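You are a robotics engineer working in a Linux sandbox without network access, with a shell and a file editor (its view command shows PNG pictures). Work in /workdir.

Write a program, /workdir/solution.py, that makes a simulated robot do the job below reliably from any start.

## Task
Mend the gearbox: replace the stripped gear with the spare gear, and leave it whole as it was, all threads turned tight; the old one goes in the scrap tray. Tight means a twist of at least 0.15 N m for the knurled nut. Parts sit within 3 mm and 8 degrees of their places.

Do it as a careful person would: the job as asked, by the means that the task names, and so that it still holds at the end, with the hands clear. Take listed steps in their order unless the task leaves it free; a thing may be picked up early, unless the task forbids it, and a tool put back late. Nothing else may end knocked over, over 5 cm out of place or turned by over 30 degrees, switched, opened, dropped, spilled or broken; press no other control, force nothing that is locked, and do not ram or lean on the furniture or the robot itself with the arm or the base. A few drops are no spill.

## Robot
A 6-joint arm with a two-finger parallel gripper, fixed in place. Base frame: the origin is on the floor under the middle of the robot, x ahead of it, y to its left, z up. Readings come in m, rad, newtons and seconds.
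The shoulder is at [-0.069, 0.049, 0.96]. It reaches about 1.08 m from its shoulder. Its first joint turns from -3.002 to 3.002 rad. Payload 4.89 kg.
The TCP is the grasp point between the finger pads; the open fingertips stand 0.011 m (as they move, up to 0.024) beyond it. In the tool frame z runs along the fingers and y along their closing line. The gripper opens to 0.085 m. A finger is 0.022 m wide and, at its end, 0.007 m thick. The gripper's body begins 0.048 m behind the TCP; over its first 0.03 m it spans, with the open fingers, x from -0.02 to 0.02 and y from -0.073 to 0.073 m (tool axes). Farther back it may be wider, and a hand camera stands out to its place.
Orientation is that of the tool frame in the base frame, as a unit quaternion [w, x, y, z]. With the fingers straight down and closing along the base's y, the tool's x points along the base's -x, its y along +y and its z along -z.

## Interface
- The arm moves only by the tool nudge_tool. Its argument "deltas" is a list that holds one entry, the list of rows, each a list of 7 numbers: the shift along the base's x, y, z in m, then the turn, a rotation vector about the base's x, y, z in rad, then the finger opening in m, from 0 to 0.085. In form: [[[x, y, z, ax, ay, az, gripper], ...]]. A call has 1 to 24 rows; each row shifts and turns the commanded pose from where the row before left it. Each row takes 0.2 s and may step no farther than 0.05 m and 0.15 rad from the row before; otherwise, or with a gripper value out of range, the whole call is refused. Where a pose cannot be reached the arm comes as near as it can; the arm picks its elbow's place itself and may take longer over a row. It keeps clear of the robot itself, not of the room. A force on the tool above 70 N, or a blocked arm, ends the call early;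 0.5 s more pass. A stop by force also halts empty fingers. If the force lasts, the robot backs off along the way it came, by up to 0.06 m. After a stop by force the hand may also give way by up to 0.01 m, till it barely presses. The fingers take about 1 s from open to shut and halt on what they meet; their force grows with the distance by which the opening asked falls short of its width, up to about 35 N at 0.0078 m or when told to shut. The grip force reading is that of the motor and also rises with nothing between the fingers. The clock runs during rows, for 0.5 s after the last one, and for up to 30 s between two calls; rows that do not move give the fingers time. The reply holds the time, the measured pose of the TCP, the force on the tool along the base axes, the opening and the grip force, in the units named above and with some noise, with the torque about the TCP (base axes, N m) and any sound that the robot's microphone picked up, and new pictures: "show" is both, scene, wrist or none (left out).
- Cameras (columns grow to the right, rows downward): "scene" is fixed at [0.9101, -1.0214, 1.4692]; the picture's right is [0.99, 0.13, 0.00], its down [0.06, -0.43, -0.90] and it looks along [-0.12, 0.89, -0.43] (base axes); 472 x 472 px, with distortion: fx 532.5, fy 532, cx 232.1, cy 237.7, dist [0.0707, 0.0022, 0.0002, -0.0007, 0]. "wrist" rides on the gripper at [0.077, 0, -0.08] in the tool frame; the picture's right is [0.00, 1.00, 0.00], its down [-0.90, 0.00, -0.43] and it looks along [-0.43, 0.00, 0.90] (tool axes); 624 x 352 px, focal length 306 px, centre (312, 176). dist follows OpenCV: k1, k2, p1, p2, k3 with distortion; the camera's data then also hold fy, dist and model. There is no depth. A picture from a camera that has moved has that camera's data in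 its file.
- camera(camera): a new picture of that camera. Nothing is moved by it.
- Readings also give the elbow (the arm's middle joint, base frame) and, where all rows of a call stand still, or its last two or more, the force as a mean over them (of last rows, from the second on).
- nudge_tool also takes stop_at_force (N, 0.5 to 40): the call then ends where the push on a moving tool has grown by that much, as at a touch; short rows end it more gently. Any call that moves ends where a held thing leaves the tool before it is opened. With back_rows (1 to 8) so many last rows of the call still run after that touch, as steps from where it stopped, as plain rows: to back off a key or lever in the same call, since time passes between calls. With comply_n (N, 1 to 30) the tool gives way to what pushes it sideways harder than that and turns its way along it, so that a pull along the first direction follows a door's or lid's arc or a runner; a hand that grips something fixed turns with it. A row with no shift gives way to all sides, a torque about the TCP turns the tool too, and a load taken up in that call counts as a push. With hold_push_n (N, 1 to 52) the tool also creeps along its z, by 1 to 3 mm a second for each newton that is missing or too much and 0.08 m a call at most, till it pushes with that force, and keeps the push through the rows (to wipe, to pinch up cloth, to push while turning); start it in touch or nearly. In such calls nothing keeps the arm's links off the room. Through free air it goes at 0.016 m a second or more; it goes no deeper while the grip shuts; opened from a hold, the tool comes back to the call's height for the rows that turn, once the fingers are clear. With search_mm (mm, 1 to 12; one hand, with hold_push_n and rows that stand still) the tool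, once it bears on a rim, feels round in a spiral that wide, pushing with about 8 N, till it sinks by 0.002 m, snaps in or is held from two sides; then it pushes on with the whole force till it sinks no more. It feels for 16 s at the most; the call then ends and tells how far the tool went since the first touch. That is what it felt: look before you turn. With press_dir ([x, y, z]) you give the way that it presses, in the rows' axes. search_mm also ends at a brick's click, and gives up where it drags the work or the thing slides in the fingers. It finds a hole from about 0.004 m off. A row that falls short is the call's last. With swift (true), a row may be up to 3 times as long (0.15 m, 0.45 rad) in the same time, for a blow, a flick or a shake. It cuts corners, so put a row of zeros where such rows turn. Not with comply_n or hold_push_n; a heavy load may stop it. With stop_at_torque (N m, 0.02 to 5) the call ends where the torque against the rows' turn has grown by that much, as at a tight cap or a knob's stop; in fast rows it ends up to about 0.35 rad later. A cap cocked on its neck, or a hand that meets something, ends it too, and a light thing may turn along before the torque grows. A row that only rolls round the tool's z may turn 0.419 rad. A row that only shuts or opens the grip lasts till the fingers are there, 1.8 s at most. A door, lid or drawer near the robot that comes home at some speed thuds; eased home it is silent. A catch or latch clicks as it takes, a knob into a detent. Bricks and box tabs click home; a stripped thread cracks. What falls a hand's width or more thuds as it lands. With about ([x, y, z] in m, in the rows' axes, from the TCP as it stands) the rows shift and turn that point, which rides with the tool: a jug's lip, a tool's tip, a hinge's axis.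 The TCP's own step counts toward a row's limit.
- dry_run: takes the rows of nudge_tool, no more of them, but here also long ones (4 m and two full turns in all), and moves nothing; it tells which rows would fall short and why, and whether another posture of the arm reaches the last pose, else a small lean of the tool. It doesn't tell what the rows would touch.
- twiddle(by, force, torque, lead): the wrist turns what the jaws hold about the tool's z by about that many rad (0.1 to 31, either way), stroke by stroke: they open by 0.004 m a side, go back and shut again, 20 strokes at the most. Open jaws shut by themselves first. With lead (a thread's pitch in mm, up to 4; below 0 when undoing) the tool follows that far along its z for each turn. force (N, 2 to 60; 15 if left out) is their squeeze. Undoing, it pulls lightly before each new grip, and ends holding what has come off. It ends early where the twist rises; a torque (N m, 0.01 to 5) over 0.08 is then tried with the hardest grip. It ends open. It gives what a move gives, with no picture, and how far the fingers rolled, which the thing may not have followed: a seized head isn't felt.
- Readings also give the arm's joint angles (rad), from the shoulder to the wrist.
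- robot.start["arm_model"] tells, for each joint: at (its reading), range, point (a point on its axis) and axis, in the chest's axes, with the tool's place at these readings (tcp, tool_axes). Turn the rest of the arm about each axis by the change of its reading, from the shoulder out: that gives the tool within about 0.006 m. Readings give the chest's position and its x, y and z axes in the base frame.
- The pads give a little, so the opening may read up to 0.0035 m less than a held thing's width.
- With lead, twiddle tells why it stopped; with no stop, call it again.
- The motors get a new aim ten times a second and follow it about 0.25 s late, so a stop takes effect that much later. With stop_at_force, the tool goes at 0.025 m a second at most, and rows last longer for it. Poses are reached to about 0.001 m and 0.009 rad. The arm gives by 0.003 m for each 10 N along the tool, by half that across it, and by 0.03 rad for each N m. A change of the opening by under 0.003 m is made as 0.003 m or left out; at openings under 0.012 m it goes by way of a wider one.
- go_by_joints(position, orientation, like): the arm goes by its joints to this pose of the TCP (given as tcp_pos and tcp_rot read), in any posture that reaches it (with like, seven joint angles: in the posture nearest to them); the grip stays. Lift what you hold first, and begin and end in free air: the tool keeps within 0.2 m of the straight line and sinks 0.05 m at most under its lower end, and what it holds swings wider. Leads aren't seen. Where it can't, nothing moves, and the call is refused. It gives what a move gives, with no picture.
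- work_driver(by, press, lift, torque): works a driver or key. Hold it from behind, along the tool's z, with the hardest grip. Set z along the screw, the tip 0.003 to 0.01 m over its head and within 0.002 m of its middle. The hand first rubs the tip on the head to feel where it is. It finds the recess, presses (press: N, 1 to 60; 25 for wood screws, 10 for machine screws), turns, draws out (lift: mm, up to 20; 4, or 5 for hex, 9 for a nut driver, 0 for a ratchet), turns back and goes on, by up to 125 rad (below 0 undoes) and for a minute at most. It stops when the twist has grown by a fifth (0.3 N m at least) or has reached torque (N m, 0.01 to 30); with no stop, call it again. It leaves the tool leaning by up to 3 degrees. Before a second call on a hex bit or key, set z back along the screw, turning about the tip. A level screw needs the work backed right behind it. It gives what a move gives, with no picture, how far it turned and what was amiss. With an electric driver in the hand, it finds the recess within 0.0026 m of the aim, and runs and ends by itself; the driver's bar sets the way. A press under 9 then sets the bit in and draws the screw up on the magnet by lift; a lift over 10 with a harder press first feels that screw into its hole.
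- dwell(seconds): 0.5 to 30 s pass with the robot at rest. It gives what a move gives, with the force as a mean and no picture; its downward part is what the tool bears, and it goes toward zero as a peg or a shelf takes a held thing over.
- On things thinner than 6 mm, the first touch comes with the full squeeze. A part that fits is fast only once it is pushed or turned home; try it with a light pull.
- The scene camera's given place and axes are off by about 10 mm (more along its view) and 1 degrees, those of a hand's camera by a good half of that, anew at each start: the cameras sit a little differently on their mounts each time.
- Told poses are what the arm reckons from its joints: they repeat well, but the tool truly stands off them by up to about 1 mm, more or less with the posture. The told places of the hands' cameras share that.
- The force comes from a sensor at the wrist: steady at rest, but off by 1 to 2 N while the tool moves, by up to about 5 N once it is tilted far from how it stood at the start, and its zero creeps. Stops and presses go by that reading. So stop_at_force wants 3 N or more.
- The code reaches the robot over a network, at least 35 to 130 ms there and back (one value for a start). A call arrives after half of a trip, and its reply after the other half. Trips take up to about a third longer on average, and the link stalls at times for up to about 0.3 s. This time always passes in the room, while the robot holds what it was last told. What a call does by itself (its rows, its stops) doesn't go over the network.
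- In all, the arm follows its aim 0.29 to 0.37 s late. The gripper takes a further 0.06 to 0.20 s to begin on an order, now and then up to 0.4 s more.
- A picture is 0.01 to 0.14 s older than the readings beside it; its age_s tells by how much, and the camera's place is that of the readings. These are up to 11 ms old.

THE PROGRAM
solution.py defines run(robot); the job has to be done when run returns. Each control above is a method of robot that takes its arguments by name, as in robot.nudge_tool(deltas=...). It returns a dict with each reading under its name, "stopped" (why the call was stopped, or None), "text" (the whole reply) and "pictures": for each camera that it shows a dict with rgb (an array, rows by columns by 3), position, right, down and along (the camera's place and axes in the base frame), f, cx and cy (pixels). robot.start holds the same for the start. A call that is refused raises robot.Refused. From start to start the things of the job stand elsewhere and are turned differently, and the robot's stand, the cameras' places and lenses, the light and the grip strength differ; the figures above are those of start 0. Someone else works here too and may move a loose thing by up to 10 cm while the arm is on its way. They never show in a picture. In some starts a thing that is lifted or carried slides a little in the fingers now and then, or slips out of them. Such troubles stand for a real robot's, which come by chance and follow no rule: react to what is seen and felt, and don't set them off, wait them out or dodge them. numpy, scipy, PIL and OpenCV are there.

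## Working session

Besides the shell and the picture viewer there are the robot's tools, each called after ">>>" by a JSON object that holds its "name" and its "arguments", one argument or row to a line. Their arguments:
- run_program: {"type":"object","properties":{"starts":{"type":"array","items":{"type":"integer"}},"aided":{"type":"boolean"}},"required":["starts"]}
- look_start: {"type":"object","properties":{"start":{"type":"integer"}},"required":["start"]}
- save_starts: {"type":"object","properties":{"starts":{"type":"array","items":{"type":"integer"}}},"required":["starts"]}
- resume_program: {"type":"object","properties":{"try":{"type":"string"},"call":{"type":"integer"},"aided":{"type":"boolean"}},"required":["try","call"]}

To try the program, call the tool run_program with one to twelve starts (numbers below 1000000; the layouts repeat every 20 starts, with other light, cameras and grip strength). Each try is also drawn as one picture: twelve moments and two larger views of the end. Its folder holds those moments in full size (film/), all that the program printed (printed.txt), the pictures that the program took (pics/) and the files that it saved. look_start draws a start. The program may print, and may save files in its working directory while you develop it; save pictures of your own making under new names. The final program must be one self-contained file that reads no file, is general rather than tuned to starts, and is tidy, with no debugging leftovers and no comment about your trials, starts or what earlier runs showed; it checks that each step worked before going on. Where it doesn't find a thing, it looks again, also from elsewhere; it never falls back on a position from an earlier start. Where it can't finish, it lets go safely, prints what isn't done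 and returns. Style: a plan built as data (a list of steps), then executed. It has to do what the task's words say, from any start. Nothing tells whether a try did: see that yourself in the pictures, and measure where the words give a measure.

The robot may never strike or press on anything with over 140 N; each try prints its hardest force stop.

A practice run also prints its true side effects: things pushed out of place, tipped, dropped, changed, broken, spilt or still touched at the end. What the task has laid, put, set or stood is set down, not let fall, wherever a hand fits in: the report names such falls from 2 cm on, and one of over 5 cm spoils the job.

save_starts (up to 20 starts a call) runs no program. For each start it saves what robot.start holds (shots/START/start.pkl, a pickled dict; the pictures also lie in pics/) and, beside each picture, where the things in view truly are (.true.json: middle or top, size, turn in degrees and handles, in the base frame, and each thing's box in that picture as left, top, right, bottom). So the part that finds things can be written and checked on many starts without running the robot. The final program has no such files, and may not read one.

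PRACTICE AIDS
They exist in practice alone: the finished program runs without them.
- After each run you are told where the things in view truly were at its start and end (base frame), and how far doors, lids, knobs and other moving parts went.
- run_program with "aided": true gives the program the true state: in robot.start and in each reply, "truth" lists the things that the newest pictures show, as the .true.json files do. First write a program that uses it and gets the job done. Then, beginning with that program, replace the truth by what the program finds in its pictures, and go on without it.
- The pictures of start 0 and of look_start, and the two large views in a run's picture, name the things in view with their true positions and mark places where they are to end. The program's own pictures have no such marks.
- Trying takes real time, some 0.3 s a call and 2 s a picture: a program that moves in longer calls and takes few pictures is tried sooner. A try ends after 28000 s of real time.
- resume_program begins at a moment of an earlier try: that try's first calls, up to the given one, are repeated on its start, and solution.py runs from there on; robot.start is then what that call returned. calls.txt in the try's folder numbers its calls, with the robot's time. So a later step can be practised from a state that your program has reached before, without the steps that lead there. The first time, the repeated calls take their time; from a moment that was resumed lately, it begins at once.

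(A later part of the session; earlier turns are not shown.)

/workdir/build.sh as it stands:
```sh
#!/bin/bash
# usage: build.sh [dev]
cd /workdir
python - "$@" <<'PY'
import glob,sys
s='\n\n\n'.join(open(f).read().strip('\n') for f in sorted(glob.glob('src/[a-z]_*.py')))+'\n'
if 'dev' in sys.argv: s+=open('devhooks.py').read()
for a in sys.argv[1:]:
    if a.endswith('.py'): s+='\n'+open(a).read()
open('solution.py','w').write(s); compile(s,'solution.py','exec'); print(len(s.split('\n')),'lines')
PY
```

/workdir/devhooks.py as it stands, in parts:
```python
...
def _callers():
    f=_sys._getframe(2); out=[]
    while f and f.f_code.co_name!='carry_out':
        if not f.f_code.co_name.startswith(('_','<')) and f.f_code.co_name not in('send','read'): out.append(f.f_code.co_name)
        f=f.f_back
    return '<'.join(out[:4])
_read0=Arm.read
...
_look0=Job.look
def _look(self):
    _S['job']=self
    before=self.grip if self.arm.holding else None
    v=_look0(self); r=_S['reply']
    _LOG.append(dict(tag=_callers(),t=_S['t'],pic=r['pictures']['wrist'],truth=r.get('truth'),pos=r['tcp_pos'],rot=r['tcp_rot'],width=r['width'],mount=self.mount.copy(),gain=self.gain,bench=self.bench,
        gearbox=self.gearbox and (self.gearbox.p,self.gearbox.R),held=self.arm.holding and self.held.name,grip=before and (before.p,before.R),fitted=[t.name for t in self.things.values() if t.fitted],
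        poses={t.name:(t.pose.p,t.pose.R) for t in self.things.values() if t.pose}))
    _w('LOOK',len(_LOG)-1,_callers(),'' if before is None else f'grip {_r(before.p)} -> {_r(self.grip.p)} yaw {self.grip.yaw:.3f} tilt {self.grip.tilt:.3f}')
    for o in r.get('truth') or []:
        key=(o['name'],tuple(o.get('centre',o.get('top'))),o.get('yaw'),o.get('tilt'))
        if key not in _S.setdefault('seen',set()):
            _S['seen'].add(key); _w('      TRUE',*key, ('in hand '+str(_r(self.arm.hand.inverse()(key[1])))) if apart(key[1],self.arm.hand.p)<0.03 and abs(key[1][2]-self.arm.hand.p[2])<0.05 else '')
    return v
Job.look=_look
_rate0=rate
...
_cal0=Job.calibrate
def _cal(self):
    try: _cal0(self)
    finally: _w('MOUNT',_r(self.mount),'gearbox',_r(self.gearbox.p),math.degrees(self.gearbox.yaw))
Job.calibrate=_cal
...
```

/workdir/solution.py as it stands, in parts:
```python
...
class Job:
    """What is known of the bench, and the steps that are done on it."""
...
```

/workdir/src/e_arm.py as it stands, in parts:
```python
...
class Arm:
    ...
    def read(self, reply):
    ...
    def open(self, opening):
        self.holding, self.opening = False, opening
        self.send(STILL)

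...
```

```bash
cd /workdir; sed -n 1,260p src/f_*.py
```

```text
# ------------------------------------------------------------------------------ job

CLEAR = 0.1  # what is carried at this height over the bench passes over the gearbox
SLACK = 0.014  # how much wider than a part the fingers open
TIGHT = 0.2  # N m, with a margin for the sensor


@dataclass(eq=False)
class Thing:
    name: str
    kind: Kind
    seat: np.ndarray = None  # its place in the gearbox
    pin_top: float = 0.0  # the top of the pins that it slides over
    fitted: bool = False
    stands: float = 0.0  # how high over the bench it may stand, if not on it
    pose: Pose = None  # where it was last seen lying
    astray: bool = False  # whether it has fallen from there, so that it may lie any way up


class Job:
    """What is known of the bench, and the steps that are done on it."""

    def __init__(self, robot):
        self.arm = Arm(robot)
        self.things = {thing.name: thing for thing in (
            Thing('first nut', NUT, np.array([STUD, 0, NUT_SEAT]), STUD_TOP, fitted=True),
            Thing('second nut', NUT, np.array([-STUD, 0, NUT_SEAT]), STUD_TOP, fitted=True),
            Thing('bridge', BRIDGE, BRIDGE_SEAT * UP, STUD_TOP, fitted=True),
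            Thing('stripped gear', STRIPPED_GEAR, GEAR_SEAT * UP, AXLE_TOP, fitted=True),
            Thing('spare gear', SPARE_GEAR, GEAR_SEAT * UP, AXLE_TOP, stands=BLOCK_TOP),
            Thing('scrap tray', TRAY))}
        self.gearbox, self.bench, self.bench_map = None, BENCH, None
        self.blocks = []  # where something stands that is not to be taken for bare bench
        self.held, self.grip = None, None  # the part in the fingers and its pose in the hand's frame
        self.gripped = None  # where its bores showed when it was gripped
        self.mount, self.gain, self.reach = np.zeros(6), None, None
        scene = robot.start['pictures']['scene']
        eye, along = np.array(scene['position']), np.array(scene['along'])
        self.ahead = bearing(eye + along * min((BENCH - eye[2]) / min(along[2], -0.01), 1.5))

    # What is known

    def assembly(self):
        """The gearbox as it looks with the parts that are on it now."""
        kind = CASING
        for part in self.things.values():
            if part.fitted:
                kind = replace(kind, shape=kind.shape.joined(part.kind.shape, part.seat))
                if part.kind is BRIDGE:
                    kind = replace(kind, tint=BRIDGE.tint, marks=BRIDGE.marks + part.seat)
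        return kind

    def known(self, but=None):
        """The pose and shape of each thing that is known to stand on the bench."""
        loose = [(thing.pose, thing.kind.bulk or thing.kind.shape) for thing in self.things.values()
                 if thing.pose and not thing.astray and thing not in (but, self.held)]
        return [(self.gearbox, self.assembly().shape), *loose, *((level(place), BLOCK) for place in self.blocks)]

    def along(self, quarters=0):
        """The yaw of a hand that faces along the gearbox, or a quarter turn from that, and away from the robot."""
        ahead = bearing(self.gearbox.p)
        return ahead + wrap(self.gearbox.yaw + quarters * PI / 2 - ahead, PI)

    # Looking

    def look(self):
        """Takes a picture, and notes from it how the held part sits and where the bench is free."""
        picture, arm = self.arm.picture(), self.arm
        if self.gain is None:
            rgb = np.asarray(picture['rgb'], float).reshape(-1, 3)
            orange = (rgb[:, 0] > 1.25 * rgb[:, 1]) & (rgb[:, 1] > 1.3 * rgb[:, 2])
            self.gain = WOOD / np.median(rgb[orange], 0) if orange.mean() > 0.15 else None
        view = View(picture, self.mount, 1.0 if self.gain is None else self.gain, [(arm.hand, fingers(arm.width))])
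        if self.held:
            self.check_grip(view)
            view.screens.append((arm.hand @ self.grip, self.held.kind.shape))
        if self.bench_map:
            self.bench_map.note(view, self.known())
        return view

    def check_grip(self, view):
        kind, hand = self.held.kind, self.arm.hand
        pose = locate(view, replace(kind, tint=whatever, sure=0.1), [hand @ self.grip], 0.006)
        if not pose:
            raise Setback(f'the {self.held.name} does not sit right in the fingers')
        self.grip, pixels = hand.inverse() @ pose, view.project(pose(kind.shape.mouths))
        if self.gripped is None:
            self.gripped = pixels
        if np.abs(pixels - self.gripped).max() > 3:
            raise Setback(f'the {self.held.name} has slid in the fingers')

    def look_from(self, hand):
        self.travel(hand)
        return self.look()

    def outlooks(self, last):
        """Poses from which to search: over where a thing was last, then over the whole bench."""
        if last:
            towards = self.gearbox.p - last.p
            middle = last.p + towards * min(0.08 / max(np.linalg.norm(towards), 0.01), 1)
            yield level(at_height(middle - 0.12 * heading(bearing(middle)), self.bench + 0.24), bearing(middle))
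        for swing, out in ((0, 0.76), (0.35, 0.72), (-0.35, 0.68), (0, 0.6), (0.8, 0.68), (-0.8, 0.68)):
            way = self.ahead + swing
            yield Pose(at_height(out * heading(way), self.bench + 0.36), turn(way, -0.1))

    def search(self, name, kind, last, heights, shun=()):
        """Looks for a thing from one outlook after another, with the hand empty."""
        if self.held:
            self.put_aside()
        self.arm.opening = WIDE
        for outlook in self.outlooks(last):
            view = self.look_from(outlook)
            height = view.camera.p[2] - self.bench
            middle = view.camera([0, 0, height / -view.camera.R[2, 2]])
            guesses = [level(middle + z * UP, last.yaw if last else 0.0) for z in heights]
            pose = locate(view, kind, guesses, height, PI, 0.004, shun)
            if pose:
                return pose
        raise Setback(f'the {name} is nowhere to be seen')

    def sight_gearbox(self, hand_of):
        """Measures the gearbox from the pose that hand_of gives; if it has been moved, finds it first."""
        held = self.held
        for _ in range(3):
            view = self.look_from(hand_of())
            pose = locate(view, self.assembly(), [self.gearbox], 0.012)
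            if pose and apart(pose.p, self.gearbox.p) < 0.008:
                self.gearbox = pose
                return view
            pose = pose or self.search('gearbox', self.assembly(), self.gearbox, [0])
            self.gearbox = level(at_height(pose.p, self.bench), pose.yaw)
            if held is not self.held:
                break
        raise Setback('the gearbox is not where it was')

    def sight_thing(self, thing, hand_of):
        """Finds a loose thing from beside the pose that hand_of gives."""
        held = self.held
        shun = [other.pose.p if other.pose else self.gearbox(other.seat) for other in self.things.values()
                if other is not thing and other.kind is thing.kind]
        for _ in range(3):
            hand = hand_of()
            view = self.look_from(hand.moved(0.05 * np.sign(hand.inverse()(self.gearbox.p)[1]) * hand.R[:, 1]))
            rests = [Pose(at_height(thing.pose.p, self.bench + z), thing.pose.R) for z in {0, thing.stands}]
            pose = locate(view, thing.kind, rests, 0.02, 0.1, 0.003, shun)
            thing.pose = pose or self.search(thing.name, thing.kind, thing.pose, {0, thing.stands}, shun)
            if pose:
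                return view
            if held is not self.held:
                break
        raise Setback(f'the {thing.name} is not where it was')

    def calibrate(self):
        """Learns how the camera sits on the hand by looking at the gearbox from several sides."""
        kind, across = self.assembly(), self.along(1)
        start, views, pixels = self.gearbox, [], []

        def misses(x):
            for view in views:
                view.set_mount(x[4:])
            places = start.changed([*x[:3], 0, 0, x[3]])(kind.shape.mouths)
            return np.concatenate([(view.project(places) - seen).ravel() for view, seen in zip(views, pixels)] +
                                  [0.3 * x[4:] / MOUNT_LOOSE, [0.3 * (start.p[2] + x[2] - BENCH) / 0.002]])

        for shift, height, quarters, lean in ((0, 0.2, 0, 0), (0, 0.13, 0, 0), (0, 0.13, 1, 0), (0.05, 0.13, 0, 0.3),
                                              (0, 0.13, -1, 0), (-0.05, 0.13, 0, 0)):
            view = self.look_from(Pose(self.gearbox([shift, 0, height]), turn(across + quarters * PI / 2, -lean)))
            pose = locate(view, kind, [self.gearbox.moved(z * UP) for z in (0, 0.006, -0.006)], 0.03, 0.04, 0.005)
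            if not pose:
                raise Setback('the gearbox does not show clearly')
            views.append(view)
            pixels.append(view.project(pose(kind.shape.mouths)))
            x = least_squares(misses, np.zeros(10), x_scale=0.01).x
            self.gearbox, self.mount = start.changed([*x[:3], 0, 0, x[3]]), x[4:]
        self.gearbox, share = fit(views, kind.shape, self.gearbox, play(kind, 0.002), self.mount)
        if share < 0.6:
            raise Setback('the pictures of the gearbox do not agree')
        self.bench = self.gearbox.p[2]
        return views

    # Choosing poses for the hand

    def body(self, opening):
        """Points on the hand and on what it holds, in the hand's frame."""
        held = [self.grip(self.held.kind.shape.corners)] if self.held else []
        return np.concatenate([fingers(opening).corners, PALM.corners, *held])

    def awkwardness(self, hand, body, clearance):
        """A cost for a pose of the hand that is near things, far out or twisted; hand.p may hold many places."""
        gap = clearance(hand.p[..., None, :] + body @ hand.R.T)
        twist = np.abs(wrap(hand.yaw - np.arctan2(hand.p[..., 1], hand.p[..., 0])))
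        return (15 * np.maximum(0.018 - gap, 0) + 100 * np.maximum(0.004 - gap, 0) +
                100 * np.maximum(self.arm.stretch(hand) - self.reach, 0) + 0.03 * twist + 10 * (twist > 2.5))

    def hand_on(self, kind, place, yaw, lean=0.0):
        """The hand's pose for holding a part that stands at the place."""
        corner = Pose(place + kind.tips * UP - (FINGER - 0.016 * lean) * heading(yaw), turn(yaw, -lean))
        return corner.changed([FINGER, 0, TIP, 0, 0, 0])

    def hand_for(self, place, yaw):
        """The hand's pose that puts the held part level at the place; yaw is the hand's."""
        return level(place, yaw + self.grip.yaw) @ self.grip.inverse()

    def best_grip(self, part):
        """The hand's pose for picking up a part: clear of other things, and as upright as the reach allows."""
        pose, kind = part.pose, part.kind
        yaws = pose.yaw + np.array([0, PI]) if kind.period else bearing(pose.p) + np.arange(-9, 10) * PI / 12
        hands = [self.hand_on(kind, pose.p, yaw, lean) for yaw in yaws for lean in np.arange(0, 0.5, 0.04)]
        clearance = self.bench_map.room(self.known(part) + [(pose.moved(-UP), shape) for shape in (kind.shape, BLOCK)])
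        body = self.body(kind.width + SLACK)
        for hand in sorted(hands, key=lambda hand: self.awkwardness(hand, body, clearance) + hand.tilt)[:12]:
            if self.arm.reaches(hand.moved(0.035 * UP)):
                return hand
        raise Setback(f'the {part.name} is out of reach')

    def free_spot(self, attitude):
        """The nearest good pose of the hand for putting down what it holds, at that attitude but for the yaw."""
        clearance, body = self.bench_map.room(self.known()), self.body(self.arm.width + SLACK)[::3]
        places = self.bench_map.places[::3, ::3].reshape(-1, 3)
        places = places[(clearance(places[:, None]) > 0.01) & (self.arm.stretch(Pose(places, attitude)) < self.reach + 0.2)]
        places = places - (body @ attitude[2]).min() * UP
        choices = []
        for yaw in self.along() + np.arange(-12, 12) * PI / 12:
            hands = Pose(places, turn(yaw) @ attitude)
            cost = (self.awkwardness(hands, body, clearance) + np.linalg.norm(places - self.arm.hand.p, axis=1) +
                    5 * np.maximum(self.arm.stretch(hands) + 0.02 - self.reach, 0) +
                    0.03 * abs(wrap(yaw - self.arm.hand.yaw)))
            choices.append((cost.min(), Pose(places[cost.argmin()], hands.R)))
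        return min(choices, key=lambda choice: choice[0])[1]

    # Moving parts

    def travel(self, hand):
        body = self.body(self.arm.width)
        hang = max(TIP, -(body @ hand.R[2]).min(), -(body @ self.arm.hand.R[2]).min())
        self.arm.travel(hand, self.bench + CLEAR + hang)

    def height(self):
        """How high over the bench the held part's underside is."""
        return self.arm.hand(self.grip.p)[2] - self.bench

    def reach_round(self, part, hand):
        """Brings the open fingers down beside a part."""
        arm = self.arm
        arm.opening = part.kind.width + SLACK
        for goal in (hand.moved(0.03 * UP), hand):
            if arm.feel(goal) and arm.hand.p[2] > hand.p[2] + 0.002:
                raise Setback('the fingers met something on the way down')
        arm.settle(Pose(at_height(hand.p, max(hand.p[2], arm.hand.p[2] - 0.001)), hand.R), 0.0005)

    def lift(self, part, pose, rise):
        """Grips a part that lies at the pose and draws it straight up."""
        arm = self.arm
        arm.shut(part.kind.width)
        grip = arm.hand.inverse() @ pose
        self.held, self.grip, self.gripped = part, Pose(grip.p * [1, 0, 1], grip.R), None
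        try:
            self.look()
            if arm.feel(arm.hand.moved(rise * UP), 0.003, 8):
                raise Setback(f'the {part.name} sticks')
```

```bash
cd /workdir; sed -n 260,500p src/f_*.py; cat src/g_*.py; cat dev.py sub.py show.py
```

```text
                raise Setback(f'the {part.name} sticks')
        except Setback:
            arm.open(part.kind.width + SLACK)
            self.held = None
            raise
        part.fitted = False

    def let_go(self):
        """Opens the fingers and draws them up and away from the part."""
        self.arm.open(self.arm.width + SLACK)
        self.held = None
        self.travel(self.arm.hand)

    def take_out(self, part):
        """Takes a part off the gearbox."""
        def hand_of():
            return self.hand_on(part.kind, self.gearbox(part.seat), self.along(part.kind is NUT))

        self.sight_gearbox(hand_of)
        self.reach_round(part, hand_of())
        seat = self.gearbox(part.seat)
        if part.kind is NUT:
            self.unscrew(part)
            seat = self.arm.hand.p - (TIP + NUT.tips) * UP
        self.lift(part, level(seat, self.gearbox.yaw), self.bench + part.pin_top + 0.004 - seat[2])

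    def pick_up(self, part):
        """Picks up a part that lies loose."""
        def hand_of():
            self.arm.opening = 0.06
            return self.best_grip(part)

        first = self.sight_thing(part, hand_of)
        part.astray = False
        grip = part.pose.inverse() @ hand_of()
        over = (part.pose @ grip).moved(0.035 * UP)
        self.travel(over)
        if self.arm.feel(over):
            raise Setback('the hand met something on the way down')
        second = self.look()
        pose = locate(second, part.kind, [part.pose], 0.012, 0.05, 0.003)
        pose, share = triangulate([first, second], part.kind, [part.pose, pose]) if pose else (None, 0)
        if share < 0.5:
            raise Setback(f'the {part.name} is no longer where it was')
        part.pose = pose
        self.reach_round(part, pose @ grip)
        self.lift(part, pose, 0.026 if part.stands else 0.005)

    def take(self, part):
        if part.fitted:
            self.take_out(part)
        else:
            self.pick_up(part)

    def set_down(self, hand):
        """Lowers the held part until it stands, as it should with the hand at that pose; tells whether it did."""
        arm, part = self.arm, self.held
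        self.travel(hand)
        touched = arm.feel(hand.moved(0.012 * UP)) or arm.feel(hand.moved(-0.007 * UP), 0.0012)
        if not touched or arm.hand.p[2] > hand.p[2] + 0.007:
            return False
        part.pose = arm.hand.moved((hand.p[2] - arm.hand.p[2]) * UP) @ self.grip
        part.pose, part.stands = level(part.pose.p, part.pose.yaw), 0.0
        self.let_go()
        return True

    def put_aside(self):
        for _ in range(4):
            hand = self.free_spot(self.hand_for(UP, 0).R)
            if self.set_down(hand):
                return
            self.blocks.append(at_height(hand.p, self.bench))
        raise Setback('there is no free place on the bench')

    def slide_on(self, rest):
        """Lowers the held part over its pins until it rests at that height."""
        arm, part = self.arm, self.held

        def hand_at(height, shift=0.0):
            place = self.gearbox(at_height(part.seat, height)) + shift
            return self.hand_for(place, yaw + wrap(self.gearbox.yaw - self.grip.yaw * bool(part.kind.period) - yaw, PI / 2))

        yaw = self.along(part.kind is NUT)
        aside = self.sight_gearbox(lambda: hand_at(CLEAR).changed([0, 0.04, 0, 0, 0, 0]))
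        above = self.sight_gearbox(lambda: hand_at(CLEAR))
        self.gearbox, _ = fit([aside, above], self.assembly().shape, self.gearbox, play(CASING))
        arm.feel(hand_at(part.pin_top + 0.008))
        for shift in [0.0, *around(0.0014, 0)]:
            arm.settle(hand_at(part.pin_top + 0.0025, shift))
            if self.work_down(rest):
                return
            arm.feel(arm.hand.moved((part.pin_top + 0.0025 - self.height()) * UP), 0.003, 8)
        raise Setback(f'the {part.name} does not go on')

    def work_down(self, rest):
        """Lets the held part sink on its pins, rocking a gear until its teeth mesh; tells whether it got down."""
        arm, part = self.arm, self.held
        for twist in (0.07, -0.14, 0.21, -0.25) * 2 if part.kind is SPARE_GEAR else (0, 0):
            arm.feel(arm.hand.moved((rest - 0.003 - self.height()) * UP), 0.0012)
            if self.height() < rest + 0.0018:
                return True
            if self.height() > part.pin_top - 0.0015:
                break
            arm.feel(arm.hand.moved(0.001 * UP))
            arm.roll_by(twist)
        return False

    # Screwing

    def stroke(self, place, way, **guard):
        """Turns a nut that stands at the place as far as the wrist rolls; way is 1 to tighten and -1 to undo."""
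        arm = self.arm
        arm.roll_by(-way * ROLL - arm.roll)
        arm.settle(self.hand_on(NUT, place, arm.hand.yaw), 0.0007)
        arm.shut(NUT.width)
        stopped = arm.roll_by(way * ROLL - arm.roll, PITCH, **guard)
        arm.open(NUT.width + 0.01)
        return stopped

    def unscrew(self, nut):
        """Undoes the nut that the fingers stand round, and ends holding it."""
        for height in np.arange(NUT_SEAT, THREAD_TOP - PITCH / 2, PITCH * ROLL / PI):
            self.stroke(self.gearbox(at_height(nut.seat, height)), -1)
        self.arm.roll_by(ROLL - 0.5 - self.arm.roll)
        for _ in range(3):
            if 'come off' in self.arm.twiddle(by=-31, force=20, torque=0.6, lead=-1000 * PITCH):
                return
        raise Setback(f'the {nut.name} does not come off')

    def run_down(self, nut):
        """Turns a nut that stands on its stud until it meets the bridge."""
        for count in range(11):
            height = max(THREAD_TOP - count * PITCH * ROLL / PI, NUT_SEAT)
            if self.stroke(self.gearbox(at_height(nut.seat, height)), 1, stop_at_torque=0.12) and count > 3:
                return
        raise Setback(f'the {nut.name} does not take the thread')

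    def tighten(self):
        """Twists the nut between the fingers in small steps until it is felt to be tight."""
        arm = self.arm
        for _ in range(3):
            arm.roll_by(-1.0 - arm.roll)
            slack = arm.twist
            arm.shut(NUT.width)
            for _ in range(15):
                arm.roll_by(0.06)
                if arm.twist - slack >= TIGHT:
                    return
            arm.open(NUT.width + 0.01)
            arm.twiddle(by=6, force=30, torque=0.3, lead=1000 * PITCH)
        raise Setback('the nut does not get tight')

    # The steps of the plan

    def survey(self):
        self.gearbox, self.mount, self.bench_map = None, np.zeros(6), None
        self.gearbox = self.search('gearbox', self.assembly(), None, [0])
        self.ahead = bearing(self.gearbox.p)
        views = self.calibrate()
        for thing in self.things.values():
            if not thing.fitted:
                thing.pose = self.search(thing.name, thing.kind, None, {0, thing.stands})
        self.blocks = [at_height(self.things['spare gear'].pose.p, self.bench)]
        self.bench_map = BenchMap(self.gearbox.p)
        for view in views:
            self.bench_map.note(view, self.known())
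        self.look()
        self.look_from(level(at_height(self.gearbox.p - 0.15 * heading(self.ahead), self.bench + 0.28), self.ahead))
        self.reach = self.arm.stretch(self.arm.drawn_in(level(heading(self.ahead) + (self.bench + 0.08) * UP, self.ahead)))

    def remove(self, part):
        self.take(part)
        self.put_aside()
        if not locate(self.look(), part.kind, [part.pose], 0.01):
            raise Setback(f'the {part.name} does not lie where it was put')

    def scrap(self, part):
        def hand_of():
            return self.hand_for(at_height(tray.pose.p, self.bench + TRAY_FLOOR), bearing(tray.pose.p))

        tray = self.things['scrap tray']
        self.take(part)
        self.sight_thing(tray, lambda: hand_of().changed([-0.02, 0, 0.12, 0, 0, 0]))
        if not self.set_down(hand_of()):
            raise Setback('the gear met something over the tray')
        part.stands = TRAY_FLOOR
        if not locate(self.look(), part.kind, [part.pose], 0.03):
            raise Setback(f'the {part.name} does not lie in the tray')

    def fit_part(self, part):
        self.take(part)
        self.slide_on(part.seat[2])
        part.fitted, part.pose = True, None
        self.let_go()
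        if not self.seated(part):
            part.fitted, part.pose, part.astray = False, self.gearbox, True
            raise Setback(f'the {part.name} does not sit in its place')

    def screw_on(self, nut):
        self.take(nut)
        self.slide_on(THREAD_TOP)
        nut.fitted, nut.pose, self.held = True, None, None
        self.arm.open(NUT.width + 0.01)
        self.run_down(nut)
        self.tighten()
        self.let_go()
        if not self.seated(nut):
            raise Setback(f'the {nut.name} does not sit on the bridge')

    def seated(self, part):
        """Whether the part shows in its place on the gearbox."""
        view = self.sight_gearbox(lambda: level(self.gearbox(part.seat), self.along(part.kind is NUT)))
        seat = level(self.gearbox(part.seat), self.gearbox.yaw)
        pose = locate(view, part.kind, [seat], 0.005)
        return pose is not None and apart(pose.p, seat.p) < 0.002

    def withdraw(self):
        self.arm.opening = WIDE
        self.look_from(next(self.outlooks(None)))

    def recover(self):
        """Gets the hand empty and clear."""
        arm, part = self.arm, self.held
        if part and arm.holding:
            self.put_aside()
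            return
        if part:
            part.fitted, part.pose, part.astray = False, arm.hand @ self.grip, True
            part.pose = level(at_height(part.pose.p, self.bench), part.pose.yaw)
        arm.open(max(arm.width, 0.04))
        self.held = None
        self.travel(arm.hand)
# ----------------------------------------------------------------------------- plan

PLAN = [
    ('find the gearbox, the spare gear and the scrap tray', Job.survey),
    ('unscrew the first nut', Job.remove, 'first nut'),
    ('unscrew the second nut', Job.remove, 'second nut'),
    ('lift off the bridge', Job.remove, 'bridge'),
    ('put the stripped gear in the scrap tray', Job.scrap, 'stripped gear'),
    ('put the spare gear on the axle', Job.fit_part, 'spare gear'),
    ('put the bridge back', Job.fit_part, 'bridge'),
    ('screw the first nut tight', Job.screw_on, 'first nut'),
    ('screw the second nut tight', Job.screw_on, 'second nut'),
    ('take the hand away', Job.withdraw),
]
TRIES = 6


def carry_out(job, words, action, *names):
    """Does one step, starting it afresh after a setback; tells whether it got done."""
    for attempt in range(TRIES):
        try:
            if attempt:
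                job.recover()
            action(job, *(job.things[name] for name in names))
            return True
        except (Setback, job.arm.robot.Refused) as trouble:
            print(f'Trying to {words}: {trouble}.')
    return False


def run(robot):
    job = Job(robot)
    for done, step in enumerate(PLAN):
        if not carry_out(job, *step):
            carry_out(job, 'let go', Job.recover)
            print('Not done:', '; '.join(words for words, *_ in PLAN[done:]) + '.')
            return
    print('The gearbox is mended.')
import pickle,glob,sys,os,time
for _f in sorted(glob.glob('/workdir/src/[a-z]_*.py')): exec(compile(open(_f).read(),_f,'exec'))
np.set_printoptions(precision=2,suppress=True,linewidth=200)
def load(d): return pickle.load(open(f'/workdir/runs/{d}/log.pkl','rb'))
def hand_of(l):
    w,x,y,z=l['rot']; return Pose(np.array(l['pos']),Rotation.from_quat([x,y,z,w]).as_matrix()@np.diag([-1.,1,-1]))
def gain_of(l):
    rgb=l['pic']['rgb'].reshape(-1,3).astype(float); w=rgb[(rgb[:,0]>1.25*rgb[:,1])&(rgb[:,1]>1.3*rgb[:,2])]
    return WOOD/np.median(w,0)
def view_of(l,mount,gain=None): return View(l['pic'],mount,gain_of(l) if gain is None else gain,[(hand_of(l),fingers(l["width"]))])
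def draw(view,items,scale=2,mask=False,text=''):
    im=cv2.resize(np.clip(view.rgb,0,255).astype(np.uint8)[:,:,::-1],None,fx=scale,fy=scale,interpolation=cv2.INTER_CUBIC).copy()
    for shape,pose in items:
        pts,px,ac=view.outline(shape,pose)
        for p,q in zip(pts,px):
            cv2.circle(im,tuple(np.round(((q+0.5)*scale-0.5)*16).astype(int)),12,(0,0,255) if p['bore'] else (0,255,0) if p['colour'].any() else (255,255,0),-1,cv2.LINE_AA,4)
    if mask:
        u,v=np.meshgrid(np.arange(624),np.arange(352)); d=np.stack([(u-view.centre[0])/view.focus[0],(v-view.centre[1])/view.focus[1],1+0*u],-1)
        m=cv2.resize(view.in_sight(view.camera(d*0.3)).astype(np.uint8),None,fx=scale,fy=scale,interpolation=0)
        im[cv2.morphologyEx(m,cv2.MORPH_GRADIENT,np.ones((2,2)))>0]=(255,0,255)
    cv2.putText(im,text,(5,20),0,0.6,(0,255,255),2)
    return im
def sheet(ims,cols=2,name='s'):
    h=max(i.shape[0] for i in ims); w=max(i.shape[1] for i in ims)
    ims=[np.pad(i,((0,h-i.shape[0]),(0,w-i.shape[1]),(0,0))) for i in ims]
    while len(ims)%cols: ims.append(ims[0]*0)
    cv2.imwrite(f'/workdir/tmp/{name}.png',np.vstack([np.hstack(ims[k:k+cols]) for k in range(0,len(ims),cols)]))
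def sub(f,a,b,n=1):
    f=[x for x in __import__('glob').glob(f'/workdir/src/{f}_*.py')][0]
    s=open(f).read(); assert s.count(a)>=1,(f,a); assert n==0 or s.count(a)==1,('many',a); open(f,'w').write(s.replace(a,b))
def between(f,a,b,new):
    f=[x for x in __import__('glob').glob(f'/workdir/src/{f}_*.py')][0]
    s=open(f).read(); i=s.index(a); j=s.index(b,i+1) if b else len(s); open(f,'w').write(s[:i]+new+s[j:])
import sys,pickle,cv2,numpy as np
L=pickle.load(open(sys.argv[1],'rb')); idx=[int(x) for x in sys.argv[2].split(',')] if sys.argv[2]!='all' else range(len(L)); s=float(sys.argv[3]); cols=int(sys.argv[4]) if len(sys.argv)>4 else 2
ims=[]
for i in idx:
    im=cv2.resize(L[i]['pic']['rgb'][:,:,::-1],(int(624*s),int(352*s)),interpolation=cv2.INTER_CUBIC); cv2.putText(im,f"{i} {L[i]['tag']}",(5,20),0,0.7,(0,255,255),2); ims.append(im)
while len(ims)%cols: ims.append(ims[0]*0)
cv2.imwrite('tmp/s.png',np.vstack([np.hstack(ims[k:k+cols]) for k in range(0,len(ims),cols)]))
```

```bash
cd /workdir; python - <<'E'
s=open('devhooks.py').read()
s=s.replace("try: _cal0(self)\n","try: return _cal0(self)\n")
s=s.replace("""    before=self.grip if self.arm.holding else None
    v=_look0(self); r=_S['reply']
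""","""    before=self.grip if self.held else None
    try: return _look0(self)
    finally: _note(self,before)
def _note(self,before):
    r=_S['reply']
    if 'wrist' not in (r.get('pictures') or {}): return
""").replace("""    return v
Job.look=_look""","Job.look=_look").replace("held=self.arm.holding and self.held.name","held=self.held and self.held.name").replace("f.f_back\n","f.f_back\n",1).replace("f.f_code.co_name!='carry_out'","f.f_code.co_name!='carry_out'")
open('devhooks.py','w').write(s)
E
cat t13.py | head -60; ./build.sh dev; ls runs
```

```text
exec(open('dev.py').read())
# kinematic mock for the arm's routes
class Mock:
    class Refused(Exception): pass
    start=pickle.load(open('shots/0/start.pkl','rb'))
    def __init__(s): s.p=np.array(s.start['tcp_pos']); s.R=np.diag([-1.,1,-1]); s.yaw=0
    def dry_run(s,deltas): assert len(deltas[0])<=24; return {}
    def nudge_tool(s,deltas,**k):
        assert 1<=len(deltas[0])<=24
        for r in deltas[0]:
            assert len(r)==7 and np.linalg.norm(r[:3])<=0.05 and np.linalg.norm(r[3:6])<=0.419,r
            s.p=s.p+r[:3]; s.R=Rotation.from_rotvec(r[3:6]).as_matrix()@s.R; s.yaw+=r[5]
        q1=bearing(s.p)-0.15; x,y,z,w=Rotation.from_matrix(s.R).as_quat()
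        print(len(deltas[0]),'max turn',max(np.linalg.norm(r[3:6]) for r in deltas[0]).round(3),s.p,round(s.yaw,3),'q7',round(q1-s.yaw,2))
        return {'tcp_pos':s.p.tolist(),'tcp_rot':[w,x,y,z],'joint angles':[q1,0,0,0,0,0,q1-s.yaw],'width':0.03,'ft_torque':[0,0,0],'stopped':None}
m=Mock(); a=Arm(m)
for g in (Pose(np.array([.6,.4,1.1]),turn(.6,-.1)),level([.7,.4,.85],2.9),Pose(np.array([.7,.3,.9]),turn(-2.2,-.3)),level([.7,.4,.85],0)):
    a.travel(g,0.88); print('  ',(g.inverse()@a.hand).p,(g.inverse()@a.hand).yaw,(g.inverse()@a.hand).tilt)
a.roll_by(ROLL-a.roll); a.roll_by(-5.6,PITCH); print(a.hand.p*1000)
job=Job(m); print(job.hand_on(SPARE_GEAR,np.array([.9,0,.76]),0,0).p*1000,job.hand_on(SPARE_GEAR,np.array([.9,0,.76]),0,0.3).p*1000,job.ahead)
1262 lines
002_start1
003_start0
004_start0
005_start0
006_start0
007_start1
007_start2
008_start22
008_start23
008_start24
008_start25
008_start26
008_start27
008_start28
008_start29
008_start31
008_start33
008_start35
008_start39
009_start0
010_start0
011_start0
012_start0
013_start0
014_start0
015_start40
015_start43
015_start51
015_start55
```

>>> {"name": "run_program", "arguments": {
  "starts": [51,55,46,44],
  "aided": true
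}}

```text
start 51: the program ran to its end; ended at 698 s after 415 calls; force stops 0; side effects: none; picture: runs/016_start51/film.png
truly, at the start (base frame, m): gearbox middle [0.756, 0.496, 0.789], turned -45.0 degrees; black gear middle [0.737, 0.515, 0.798], turned -45.0 degrees; metal gear middle [0.775, 0.476, 0.798], turned -45.0 degrees; spare gear middle [0.955, 0.412, 0.771], turned -28.0 degrees; gearbox bridge middle [0.756, 0.496, 0.815], turned -45.0 degrees; knurled nut middle [0.71, 0.543, 0.826], turned -45.0 degrees; knurled nut middle [0.803, 0.449, 0.826], turned -45.0 degrees; stripped gear middle [0.756, 0.496, 0.799], turned -45.0 degrees; scrap top [0.604, 0.679, 0.754], turned -44.0 degrees
truly, at the end (base frame, m): gearbox middle [0.756, 0.496, 0.789], turned -46.0 degrees; black gear middle [0.737, 0.515, 0.798], turned -46.0 degrees; metal gear middle [0.775, 0.476, 0.798], turned -46.0 degrees; spare gear middle [0.756, 0.495, 0.799], turned -96.0 degrees; gearbox bridge middle [0.757, 0.496, 0.815], turned -46.0 degrees; knurled nut middle [0.71, 0.543, 0.826], turned -21.0 degrees; knurled nut middle [0.802, 0.449, 0.826], turned -3.0 degrees; stripped gear middle [0.606, 0.68, 0.765], turned 48.0 degrees; scrap top [0.604, 0.679, 0.754], turned -44.0 degrees; scrap tray middle [0.604, 0.679, 0.762], turned -44.0 degrees
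truly, parts that move: brass wool slides from 0 (shut) to 12 (open) mm: -0 at the start, -0 to -0 on the way, -0 at the end
Trying to screw the second nut tight: the second nut does not sit right in the fingers.
The gearbox is mended.
times [50, 160, 270, 301, 333, 375, 417, 534, 694, 698]

start 55: the program ran to its end; ended at 651 s after 412 calls; force stops 0; side effects: none; picture: runs/016_start55/film.png
truly, at the start (base frame, m): gearbox middle [0.726, 0.577, 0.789], turned -26.0 degrees; black gear middle [0.701, 0.589, 0.798], turned -26.0 degrees; metal gear middle [0.75, 0.565, 0.798], turned -26.0 degrees; spare gear middle [0.882, 0.424, 0.771], turned -68.0 degrees; gearbox bridge middle [0.726, 0.577, 0.815], turned -26.0 degrees; knurled nut middle [0.666, 0.607, 0.826], turned -26.0 degrees; knurled nut middle [0.785, 0.548, 0.826], turned -26.0 degrees; stripped gear middle [0.726, 0.577, 0.799], turned -26.0 degrees; scrap top [0.568, 0.705, 0.754], turned -29.0 degrees
truly, at the end (base frame, m): gearbox middle [0.727, 0.579, 0.789], turned -27.0 degrees; black gear middle [0.703, 0.591, 0.798], turned -27.0 degrees; metal gear middle [0.751, 0.567, 0.798], turned -27.0 degrees; spare gear middle [0.727, 0.579, 0.799], turned -142.0 degrees; gearbox bridge middle [0.727, 0.579, 0.815], turned -27.0 degrees; knurled nut middle [0.668, 0.609, 0.826], turned 5.0 degrees; knurled nut middle [0.786, 0.549, 0.826], turned 23.0 degrees; stripped gear middle [0.569, 0.704, 0.765], turned 52.0 degrees; scrap top [0.568, 0.705, 0.754], turned -29.0 degrees; scrap tray middle [0.568, 0.705, 0.762], turned -29.0 degrees
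truly, parts that move: brass wool slides from 0 (shut) to 12 (open) mm: -0 at the start, -0 to -0 on the way, -0 at the end
The gearbox is mended.
times [49, 160, 270, 301, 331, 377, 413, 533, 647, 651]

start 46: the program ran to its end; ended at 473 s after 483 calls; force stops 0; side effects: none; picture: runs/016_start46/film.png
truly, at the start (base frame, m): gearbox middle [0.685, 0.327, 0.789], turned -90.0 degrees; black gear middle [0.685, 0.354, 0.798], turned -90.0 degrees; metal gear middle [0.684, 0.3, 0.798], turned -90.0 degrees; gearbox bridge middle [0.685, 0.327, 0.815], turned -90.0 degrees; knurled nut middle [0.685, 0.393, 0.826], turned -90.0 degrees; knurled nut middle [0.684, 0.261, 0.826], turned -90.0 degrees; stripped gear middle [0.685, 0.327, 0.799], turned -90.0 degrees; scrap top [0.473, 0.568, 0.754], turned -25.0 degrees; scrap tray middle [0.473, 0.568, 0.762], turned -25.0 degrees
truly, at the end (base frame, m): gearbox middle [0.684, 0.327, 0.789], turned -90.0 degrees; black gear middle [0.684, 0.354, 0.798], turned -90.0 degrees; metal gear middle [0.683, 0.3, 0.798], turned -90.0 degrees; spare gear middle [0.865, 0.284, 0.771], turned -54.0 degrees; gearbox bridge middle [0.588, 0.42, 0.754], turned -106.0 degrees; knurled nut middle [0.678, 0.447, 0.757], turned -179.0 degrees; knurled nut middle [0.714, 0.212, 0.757], turned -152.0 degrees; stripped gear middle [0.814, 0.348, 0.761], turned -129.0 degrees; pliers middle [0.878, 0.406, 0.758], turned -28.0 degrees; spares block middle [0.865, 0.284, 0.761], turned -54.0 degrees; pin header offcut middle [0.852, 0.525, 0.751], turned -15.0 degrees; lamp circuit board middle [0.774, 0.534, 0.761], turned -54.0 degrees; pin header offcut middle [0.851, 0.549, 0.751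], turned 55.0 degrees; cross screwdriver middle [1.022, 0.258, 0.765], turned -56.0 degrees; pin header offcut middle [0.698, 0.542, 0.751], turned -65.0 degrees; steel parts dish middle [0.969, 0.53, 0.772], turned -45.0 degrees
truly, parts that move: brass wool slides from 0 (shut) to 12 (open) mm: -0 at the start, -0 to -0 on the way, -0 at the end
Trying to put the stripped gear in the scrap tray: it is out of reach.
Trying to put the stripped gear in the scrap tray: it is out of reach.
Trying to put the stripped gear in the scrap tray: it is out of reach.
Trying to put the stripped gear in the scrap tray: it is out of reach.
Trying to put the stripped gear in the scrap tray: it is out of reach.
Trying to put the stripped gear in the scrap tray: it is out of reach.
Not done: put the stripped gear in the scrap tray; put the spare gear on the axle; put the bridge back; screw the first nut tight; screw the second nut tight; take the hand away.
times [51, 154, 266, 291, 457, 473]

start 44: the program ran to its end; ended at 642 s after 387 calls; force stops 0; side effects: none; picture: runs/016_start44/film.png
truly, at the start (base frame, m): gearbox middle [0.725, 0.414, 0.789], turned -21.0 degrees; black gear middle [0.7, 0.423, 0.798], turned -21.0 degrees; metal gear middle [0.75, 0.404, 0.798], turned -21.0 degrees; spare gear middle [0.847, 0.327, 0.771], turned -41.0 degrees; gearbox bridge middle [0.725, 0.414, 0.815], turned -21.0 degrees; knurled nut middle [0.664, 0.437, 0.826], turned -21.0 degrees; knurled nut middle [0.787, 0.39, 0.826], turned -21.0 degrees; stripped gear middle [0.725, 0.414, 0.799], turned -21.0 degrees; scrap top [0.556, 0.606, 0.754], turned -27.0 degrees
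truly, at the end (base frame, m): gearbox middle [0.726, 0.413, 0.789], turned -21.0 degrees; black gear middle [0.701, 0.422, 0.798], turned -21.0 degrees; metal gear middle [0.752, 0.403, 0.798], turned -21.0 degrees; spare gear middle [0.726, 0.413, 0.799], turned -51.0 degrees; gearbox bridge middle [0.727, 0.413, 0.815], turned -21.0 degrees; knurled nut middle [0.665, 0.436, 0.826], turned 30.0 degrees; knurled nut middle [0.788, 0.389, 0.826], turned -157.0 degrees; stripped gear middle [0.558, 0.607, 0.765], turned 47.0 degrees; scrap top [0.556, 0.606, 0.754], turned -27.0 degrees; spares block middle [0.847, 0.327, 0.761], turned -41.0 degrees; lamp circuit board middle [0.81, 0.569, 0.761], turned -54.0 degrees; pliers middle [0.913, 0.442, 0.758], turned -28.0 degrees; scrap tray middle [0.556, 0.606, 0.762], turned -27.0 degrees; solder reel middle [0.735, 0.629, 0.761], turned -45.0 degrees
truly, parts that move: brass wool slides from 0 (shut) to 12 (open) mm: -0 at the start, -0 to -0 on the way, -0 at the end; rover switch turns from -10 (shut) to 10 (open) degrees: -10 at the start, -10 to -10 on the way, -10 at the end
The gearbox is mended.
times [49, 159, 268, 297, 327, 371, 407, 521, 639, 642]
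```

```bash
cd /workdir; grep -n "SETBACK\|STEP\|MOUNT" runs/016_start46/dev.txt | head -30; grep -n "locate red" runs/016_start46/dev.txt; awk '/STEP put the stripped/{f=1} f{print; n++} n>45{exit}' runs/016_start46/dev.txt | cut -c1-220
```

```text
2:[0.0] STEP find the gearbox, the spare gear and the scrap tray
53:[39.2] MOUNT [4.0, 3.2, -6.5, 2.6, 9.7, 1.6] gearbox [684.0, 326.6, 748.9] -90.3829463952246
67:[50.6] STEP unscrew the first nut
127:[153.7] STEP unscrew the second nut
192:[265.6] STEP lift off the bridge
215:[291.1] STEP put the stripped gear in the scrap tray
230:[303.3] SETBACK it is out of reach
254:[334.1] SETBACK it is out of reach
278:[364.0] SETBACK it is out of reach
302:[393.6] SETBACK it is out of reach
325:[422.7] SETBACK it is out of reach
354:[456.9] SETBACK it is out of reach
355:[456.9] STEP let go
61:[46.5]   locate red 1 reach 0.438 0.28(0.83) 0.00(0.67) 0.08(0.61) -> ([1178.4, 285.1, 751.6], 45.93, 'off', [330.7, -119.4, 2.7], 'tilt', 0.0) 0.5s
[291.1] STEP put the stripped gear in the scrap tray
[292.7]     travel<travel<look_from<sight_gearbox [683.6, 325.7, 872.8] q7 -1.278 w 0.0405 gf 0.1 F [-0.5, -0.1, -0.3] Tz 0.02 
[293.5]     picture<look<look_from<sight_gearbox [683.2, 325.7, 872.7] q7 -1.276 w 0.0405 gf 0.1 F [-0.6, 0.2, -0.1] Tz 0.02 
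[293.5] LOOK 20 look_from<sight_gearbox<take_out<take 
[293.5]   locate grey 12 reach 0.012 0.41(0.69) -> ([682.9, 326.2, 748.9], -90.1, 'off', [-0.3, 0.1, 0.0], 'tilt', 0.0) 0.2s
[295.2]     feel<reach_round<take_out<take [682.9, 326.4, 854.4] q7 -1.278 w 0.0296 gf 0.2 F [-0.4, -0.1, 0.1] Tz 0.01 
[297.2]     feel<reach_round<take_out<take [683.2, 325.7, 824.3] q7 -1.279 w 0.0296 gf 0.1 F [0.2, -0.1, -0.3] Tz 0.01 
[298.1]     settle<reach_round<take_out<take [682.7, 326.6, 824.4] q7 -1.278 w 0.0296 gf 0.0 F [0.5, 0.0, 0.0] Tz 0.02 
[299.5]     open<shut<lift<take_out [683.0, 326.6, 824.5] q7 -1.278 w 0.016 gf 42.9 F [1.6, 0.3, -0.5] Tz 0.02 
[300.4]     picture<look<lift<take_out [683.0, 326.6, 824.5] q7 -1.278 w 0.016 gf 42.5 F [1.5, 0.3, -0.5] Tz 0.02 
[300.4]   locate whatever 3 reach 0.006 0.17(0.65) -> ([682.5, 326.5, 786.9], -90.1, 'off', [-0.6, 0.3, 0.0], 'tilt', 0.0) 0.0s
[300.4] LOOK 21 lift<take_out<take<scrap grip [-0.4, 0.0, -37.6] -> [-0.1, 0.6, -37.6] yaw 3.141 tilt 0.003
[300.4]       TRUE metal gear (0.683, 0.3, 0.798) -90.0 0 in hand [-26.6, 0.0, -26.5]
[300.4]       TRUE stripped gear (0.683, 0.327, 0.799) -90.0 0 in hand [0.4, 0.1, -25.5]
[303.3]     feel<lift<take_out<take [683.0, 326.7, 855.8] q7 -1.278 w 0.016 gf 42.4 F [-0.2, -0.3, -0.5] Tz 0.0 
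[303.3] SETBACK it is out of reach
[309.0]     travel<travel<set_down<put_aside [776.8, 329.9, 886.2] q7 -0.258 w 0.016 gf 42.7 F [-0.7, -0.3, -0.2] Tz 0.02 
[313.2]     feel<set_down<put_aside<recover [777.0, 329.8, 798.5] q7 -0.267 w 0.016 gf 42.6 F [-0.1, 0.1, -0.2] Tz 0.02 
[316.6]     feel<set_down<put_aside<recover [777.2, 329.0, 786.6] q7 -0.26 w 0.016 gf 42.8 F [0.1, 0.1, -0.7] Tz 0.02 stopped in row 14: the force on the tool changed by as much as was ask
[317.6]     open<let_go<set_down<put_aside [777.2, 329.0, 786.5] q7 -0.26 w 0.0296 gf 0.1 F [0.0, 0.0, -0.6] Tz 0.02 
[319.4]     travel<travel<let_go<set_down [776.3, 328.9, 872.3] q7 -0.26 w 0.0296 gf 0.0 F [-1.2, -0.8, -0.6] Tz 0.01 
[321.3]     travel<travel<look_from<sight_thing [757.9, 375.4, 872.5] q7 -0.082 w 0.0597 gf 0.1 F [-1.0, -0.4, -0.9] Tz 0.01 
[322.1]     picture<look<look_from<sight_thing [758.0, 375.4, 872.6] q7 -0.082 w 0.0597 gf 0.0 F [-1.0, -0.2, -1.1] Tz 0.0 
[322.1] LOOK 22 look_from<sight_thing<pick_up<take 
[322.1]       TRUE stripped gear (0.777, 0.329, 0.761) -150.0 0 
[322.1]   locate brown 3 reach 0.020 0.35(0.85) 0.03(0.27) 0.01(0.21) -> ([777.1, 328.6, 747.8], -150.22, 'off', [0.2, -0.8, -1.0], 'tilt', 0.0) 0.1s
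[323.5]     travel<travel<pick_up<take [776.7, 328.6, 872.1] q7 -0.138 w 0.0597 gf 0.0 F [-1.1, 0.3, -0.6] Tz 0.01 
[326.3]     feel<pick_up<take<scrap [777.5, 328.5, 820.4] q7 -0.136 w 0.0597 gf 0.1 F [-0.9, -0.2, 0.2] Tz 0.02 
[327.2]     picture<look<pick_up<take [777.5, 328.6, 820.4] q7 -0.136 w 0.0597 gf 0.0 F [-0.7, -0.2, 0.1] Tz 0.02 
[327.2] LOOK 23 pick_up<take<scrap 
[327.2]   locate brown 3 reach 0.012 0.25(0.73) -> ([776.7, 328.9, 748.8], -150.22, 'off', [-0.4, 0.3, 1.0], 'tilt', 0.0) 0.0s
[327.2]   triangulate [776.4, 328.8, 749.4] 0.8
[328.7]     feel<reach_round<pick_up<take [776.1, 329.0, 817.0] q7 -0.145 w 0.0296 gf 0.0 F [-0.3, 0.4, 0.1] Tz 0.02 
[330.7]     feel<reach_round<pick_up<take [776.1, 329.2, 787.1] q7 -0.136 w 0.0296 gf 0.1 F [-0.6, -0.4, 0.2] Tz 0.03 
[332.2]     open<shut<lift<pick_up [776.1, 329.2, 786.9] q7 -0.136 w 0.016 gf 43.2 F [-0.5, -0.1, 0.1] Tz 0.02 
[333.0]     picture<look<lift<pick_up [776.1, 329.2, 787.0] q7 -0.136 w 0.016 gf 43.0 F [-0.6, -0.3, -0.3] Tz 0.02 
[333.0]   locate whatever 3 reach 0.006 0.19(0.75) -> ([776.3, 328.9, 749.5], -150.22, 'off', [0.1, -0.4, -0.0], 'tilt', 0.0) 0.0s
[333.0] LOOK 24 lift<pick_up<take<scrap grip [0.0, -0.0, -37.5] -> [-0.1, -0.4, -37.5] yaw -3.019 tilt 0.002
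[334.1]     feel<lift<pick_up<take [775.9, 329.0, 792.0] q7 -0.136 w 0.016 gf 43.2 F [-0.6, -0.5, -0.7] Tz 0.01 
[334.1] SETBACK it is out of reach
[339.4]     travel<travel<set_down<put_aside [813.2, 347.3, 886.0] q7 -0.251 w 0.016 gf 42.5 F [-0.8, 0.3, -0.5] Tz 0.01 
[343.7]     feel<set_down<put_aside<recover [814.0, 347.2, 798.8] q7 -0.251 w 0.016 gf 42.6 F [-0.2, 0.0, -0.9] Tz 0.02 
[347.0]     feel<set_down<put_aside<recover [812.7, 347.8, 786.6] q7 -0.251 w 0.016 gf 42.8 F [-0.5, 0.1, 0.2] Tz 0.02 stopped in row 14: the force on the tool changed by as much as was ask
[348.2]     open<let_go<set_down<put_aside [812.8, 347.8, 786.6] q7 -0.251 w 0.0296 gf 0.1 F [-0.4, 0.0, -0.4] Tz 0.02 
[350.0]     travel<travel<let_go<set_down [812.2, 347.6, 872.5] q7 -0.25 w 0.0296 gf 0.1 F [0.1, 0.1, -1.2] Tz 0.02 
[351.3]     travel<travel<look_from<sight_thing [793.6, 394.3, 872.2] q7 -0.077 w 0.0609 gf 0.0 F [-1.2, -0.1, -0.5] Tz 0.01 
```

```bash
cd /workdir; grep -n -B14 -A12 "SETBACK" runs/016_start51/dev.txt | cut -c1-220
```

```text
402-[538.3]     picture<look<look_from<sight_thing [641.1, 537.3, 872.8] q7 1.175 w 0.0604 gf 0.1 F [0.3, -1.1, 0.6] Tz -0.01 
403-[538.3] LOOK 42 look_from<sight_thing<pick_up<take 
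404-[538.3]   locate brass 2 reach 0.020 0.62(0.99) 0.05(0.48) 0.01(0.31) -> ([668.8, 579.6, 750.1], -89.43, 'off', [-0.2, 0.4, 0.5], 'tilt', 0.0) 0.1s
405-[544.1]     travel<travel<pick_up<take [669.2, 579.9, 873.1] q7 -1.946 w 0.0604 gf 0.0 F [-0.1, -0.1, 0.2] Tz -0.01 
406-[547.4]     feel<pick_up<take<screw_on [668.7, 580.2, 810.3] q7 -1.948 w 0.0604 gf 0.1 F [0.2, -0.7, 1.1] Tz 0.0 
407-[548.4]     picture<look<pick_up<take [668.8, 580.0, 811.0] q7 -1.948 w 0.0604 gf 0.0 F [0.2, -0.9, 0.9] Tz -0.01 
408-[548.4] LOOK 43 pick_up<take<screw_on 
409-[548.4]   locate brass 2 reach 0.012 0.55(0.94) -> ([669.1, 579.4, 749.5], -89.43, 'off', [0.2, -0.2, -0.6], 'tilt', 0.0) 0.0s
410-[548.4]   triangulate [669.1, 579.4, 749.5] 0.95
411-[549.7]     feel<reach_round<pick_up<take [668.8, 579.1, 805.2] q7 -1.939 w 0.0376 gf 0.0 F [0.2, -0.8, 0.6] Tz 0.0 
412-[551.9]     feel<reach_round<pick_up<take [668.9, 579.2, 774.4] q7 -1.95 w 0.0376 gf 0.1 F [0.5, 0.0, 1.2] Tz -0.01 
413-[553.5]     open<shut<lift<pick_up [669.1, 579.3, 774.9] q7 -1.95 w 0.0228 gf 41.9 F [0.5, 0.8, 2.9] Tz -0.01 
414-[554.4]     picture<look<lift<pick_up [669.1, 579.3, 774.9] q7 -1.95 w 0.0228 gf 41.9 F [0.6, 0.8, 2.7] Tz -0.02 
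415-[554.4]   locate whatever 2 reach 0.006 0.05(0.32) -> None 0.0s
416:[554.4] SETBACK the second nut does not sit right in the fingers
417-[554.4] LOOK 44 lift<pick_up<take<screw_on grip [0.2, -0.0, -25.4] -> [0.2, -0.0, -25.4] yaw 2.173 tilt 0.004
418-[554.4]       TRUE knurled nut (0.669, 0.578, 0.758) -80.0 0 in hand [-0.6, 1.2, -16.9]
419-[555.9]     open<lift<pick_up<take [669.1, 579.3, 774.9] q7 -1.95 w 0.0376 gf 0.1 F [0.1, -0.1, 1.5] Tz -0.01 
420-[557.5]     open<recover [669.1, 579.3, 774.9] q7 -1.95 w 0.0404 gf 0.0 F [0.2, 0.1, 1.2] Tz -0.01 
421-[559.5]     travel<travel<recover [669.1, 579.4, 872.8] q7 -1.95 w 0.0404 gf 0.1 F [0.7, -0.2, 0.6] Tz -0.02 
422-[565.2]     travel<travel<look_from<sight_thing [640.6, 538.6, 873.3] q7 1.175 w 0.0604 gf 0.1 F [0.1, 0.4, 1.3] Tz -0.02 
423-[566.2]     picture<look<look_from<sight_thing [640.6, 538.7, 873.3] q7 1.173 w 0.0604 gf 0.0 F [0.2, 0.8, 1.2] Tz -0.02 
424-[566.2] LOOK 45 look_from<sight_thing<pick_up<take 
425-[566.2]       TRUE knurled nut (0.669, 0.578, 0.757) -80.0 0 
426-[566.2]   locate brass 2 reach 0.020 0.60(0.98) 0.02(0.40) 0.02(0.37) -> ([668.4, 579.0, 750.0], -89.43, 'off', [-0.7, -0.5, 0.4], 'tilt', 0.0) 0.1s
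427-[567.7]     travel<travel<pick_up<take [668.0, 578.5, 873.7] q7 1.196 w 0.0604 gf 0.0 F [-0.4, 0.4, 0.7] Tz -0.01 
428-[571.1]     feel<pick_up<take<screw_on [668.9, 578.7, 810.0] q7 1.196 w 0.0604 gf 0.0 F [0.3, 0.0, 0.8] Tz 0.01 
```

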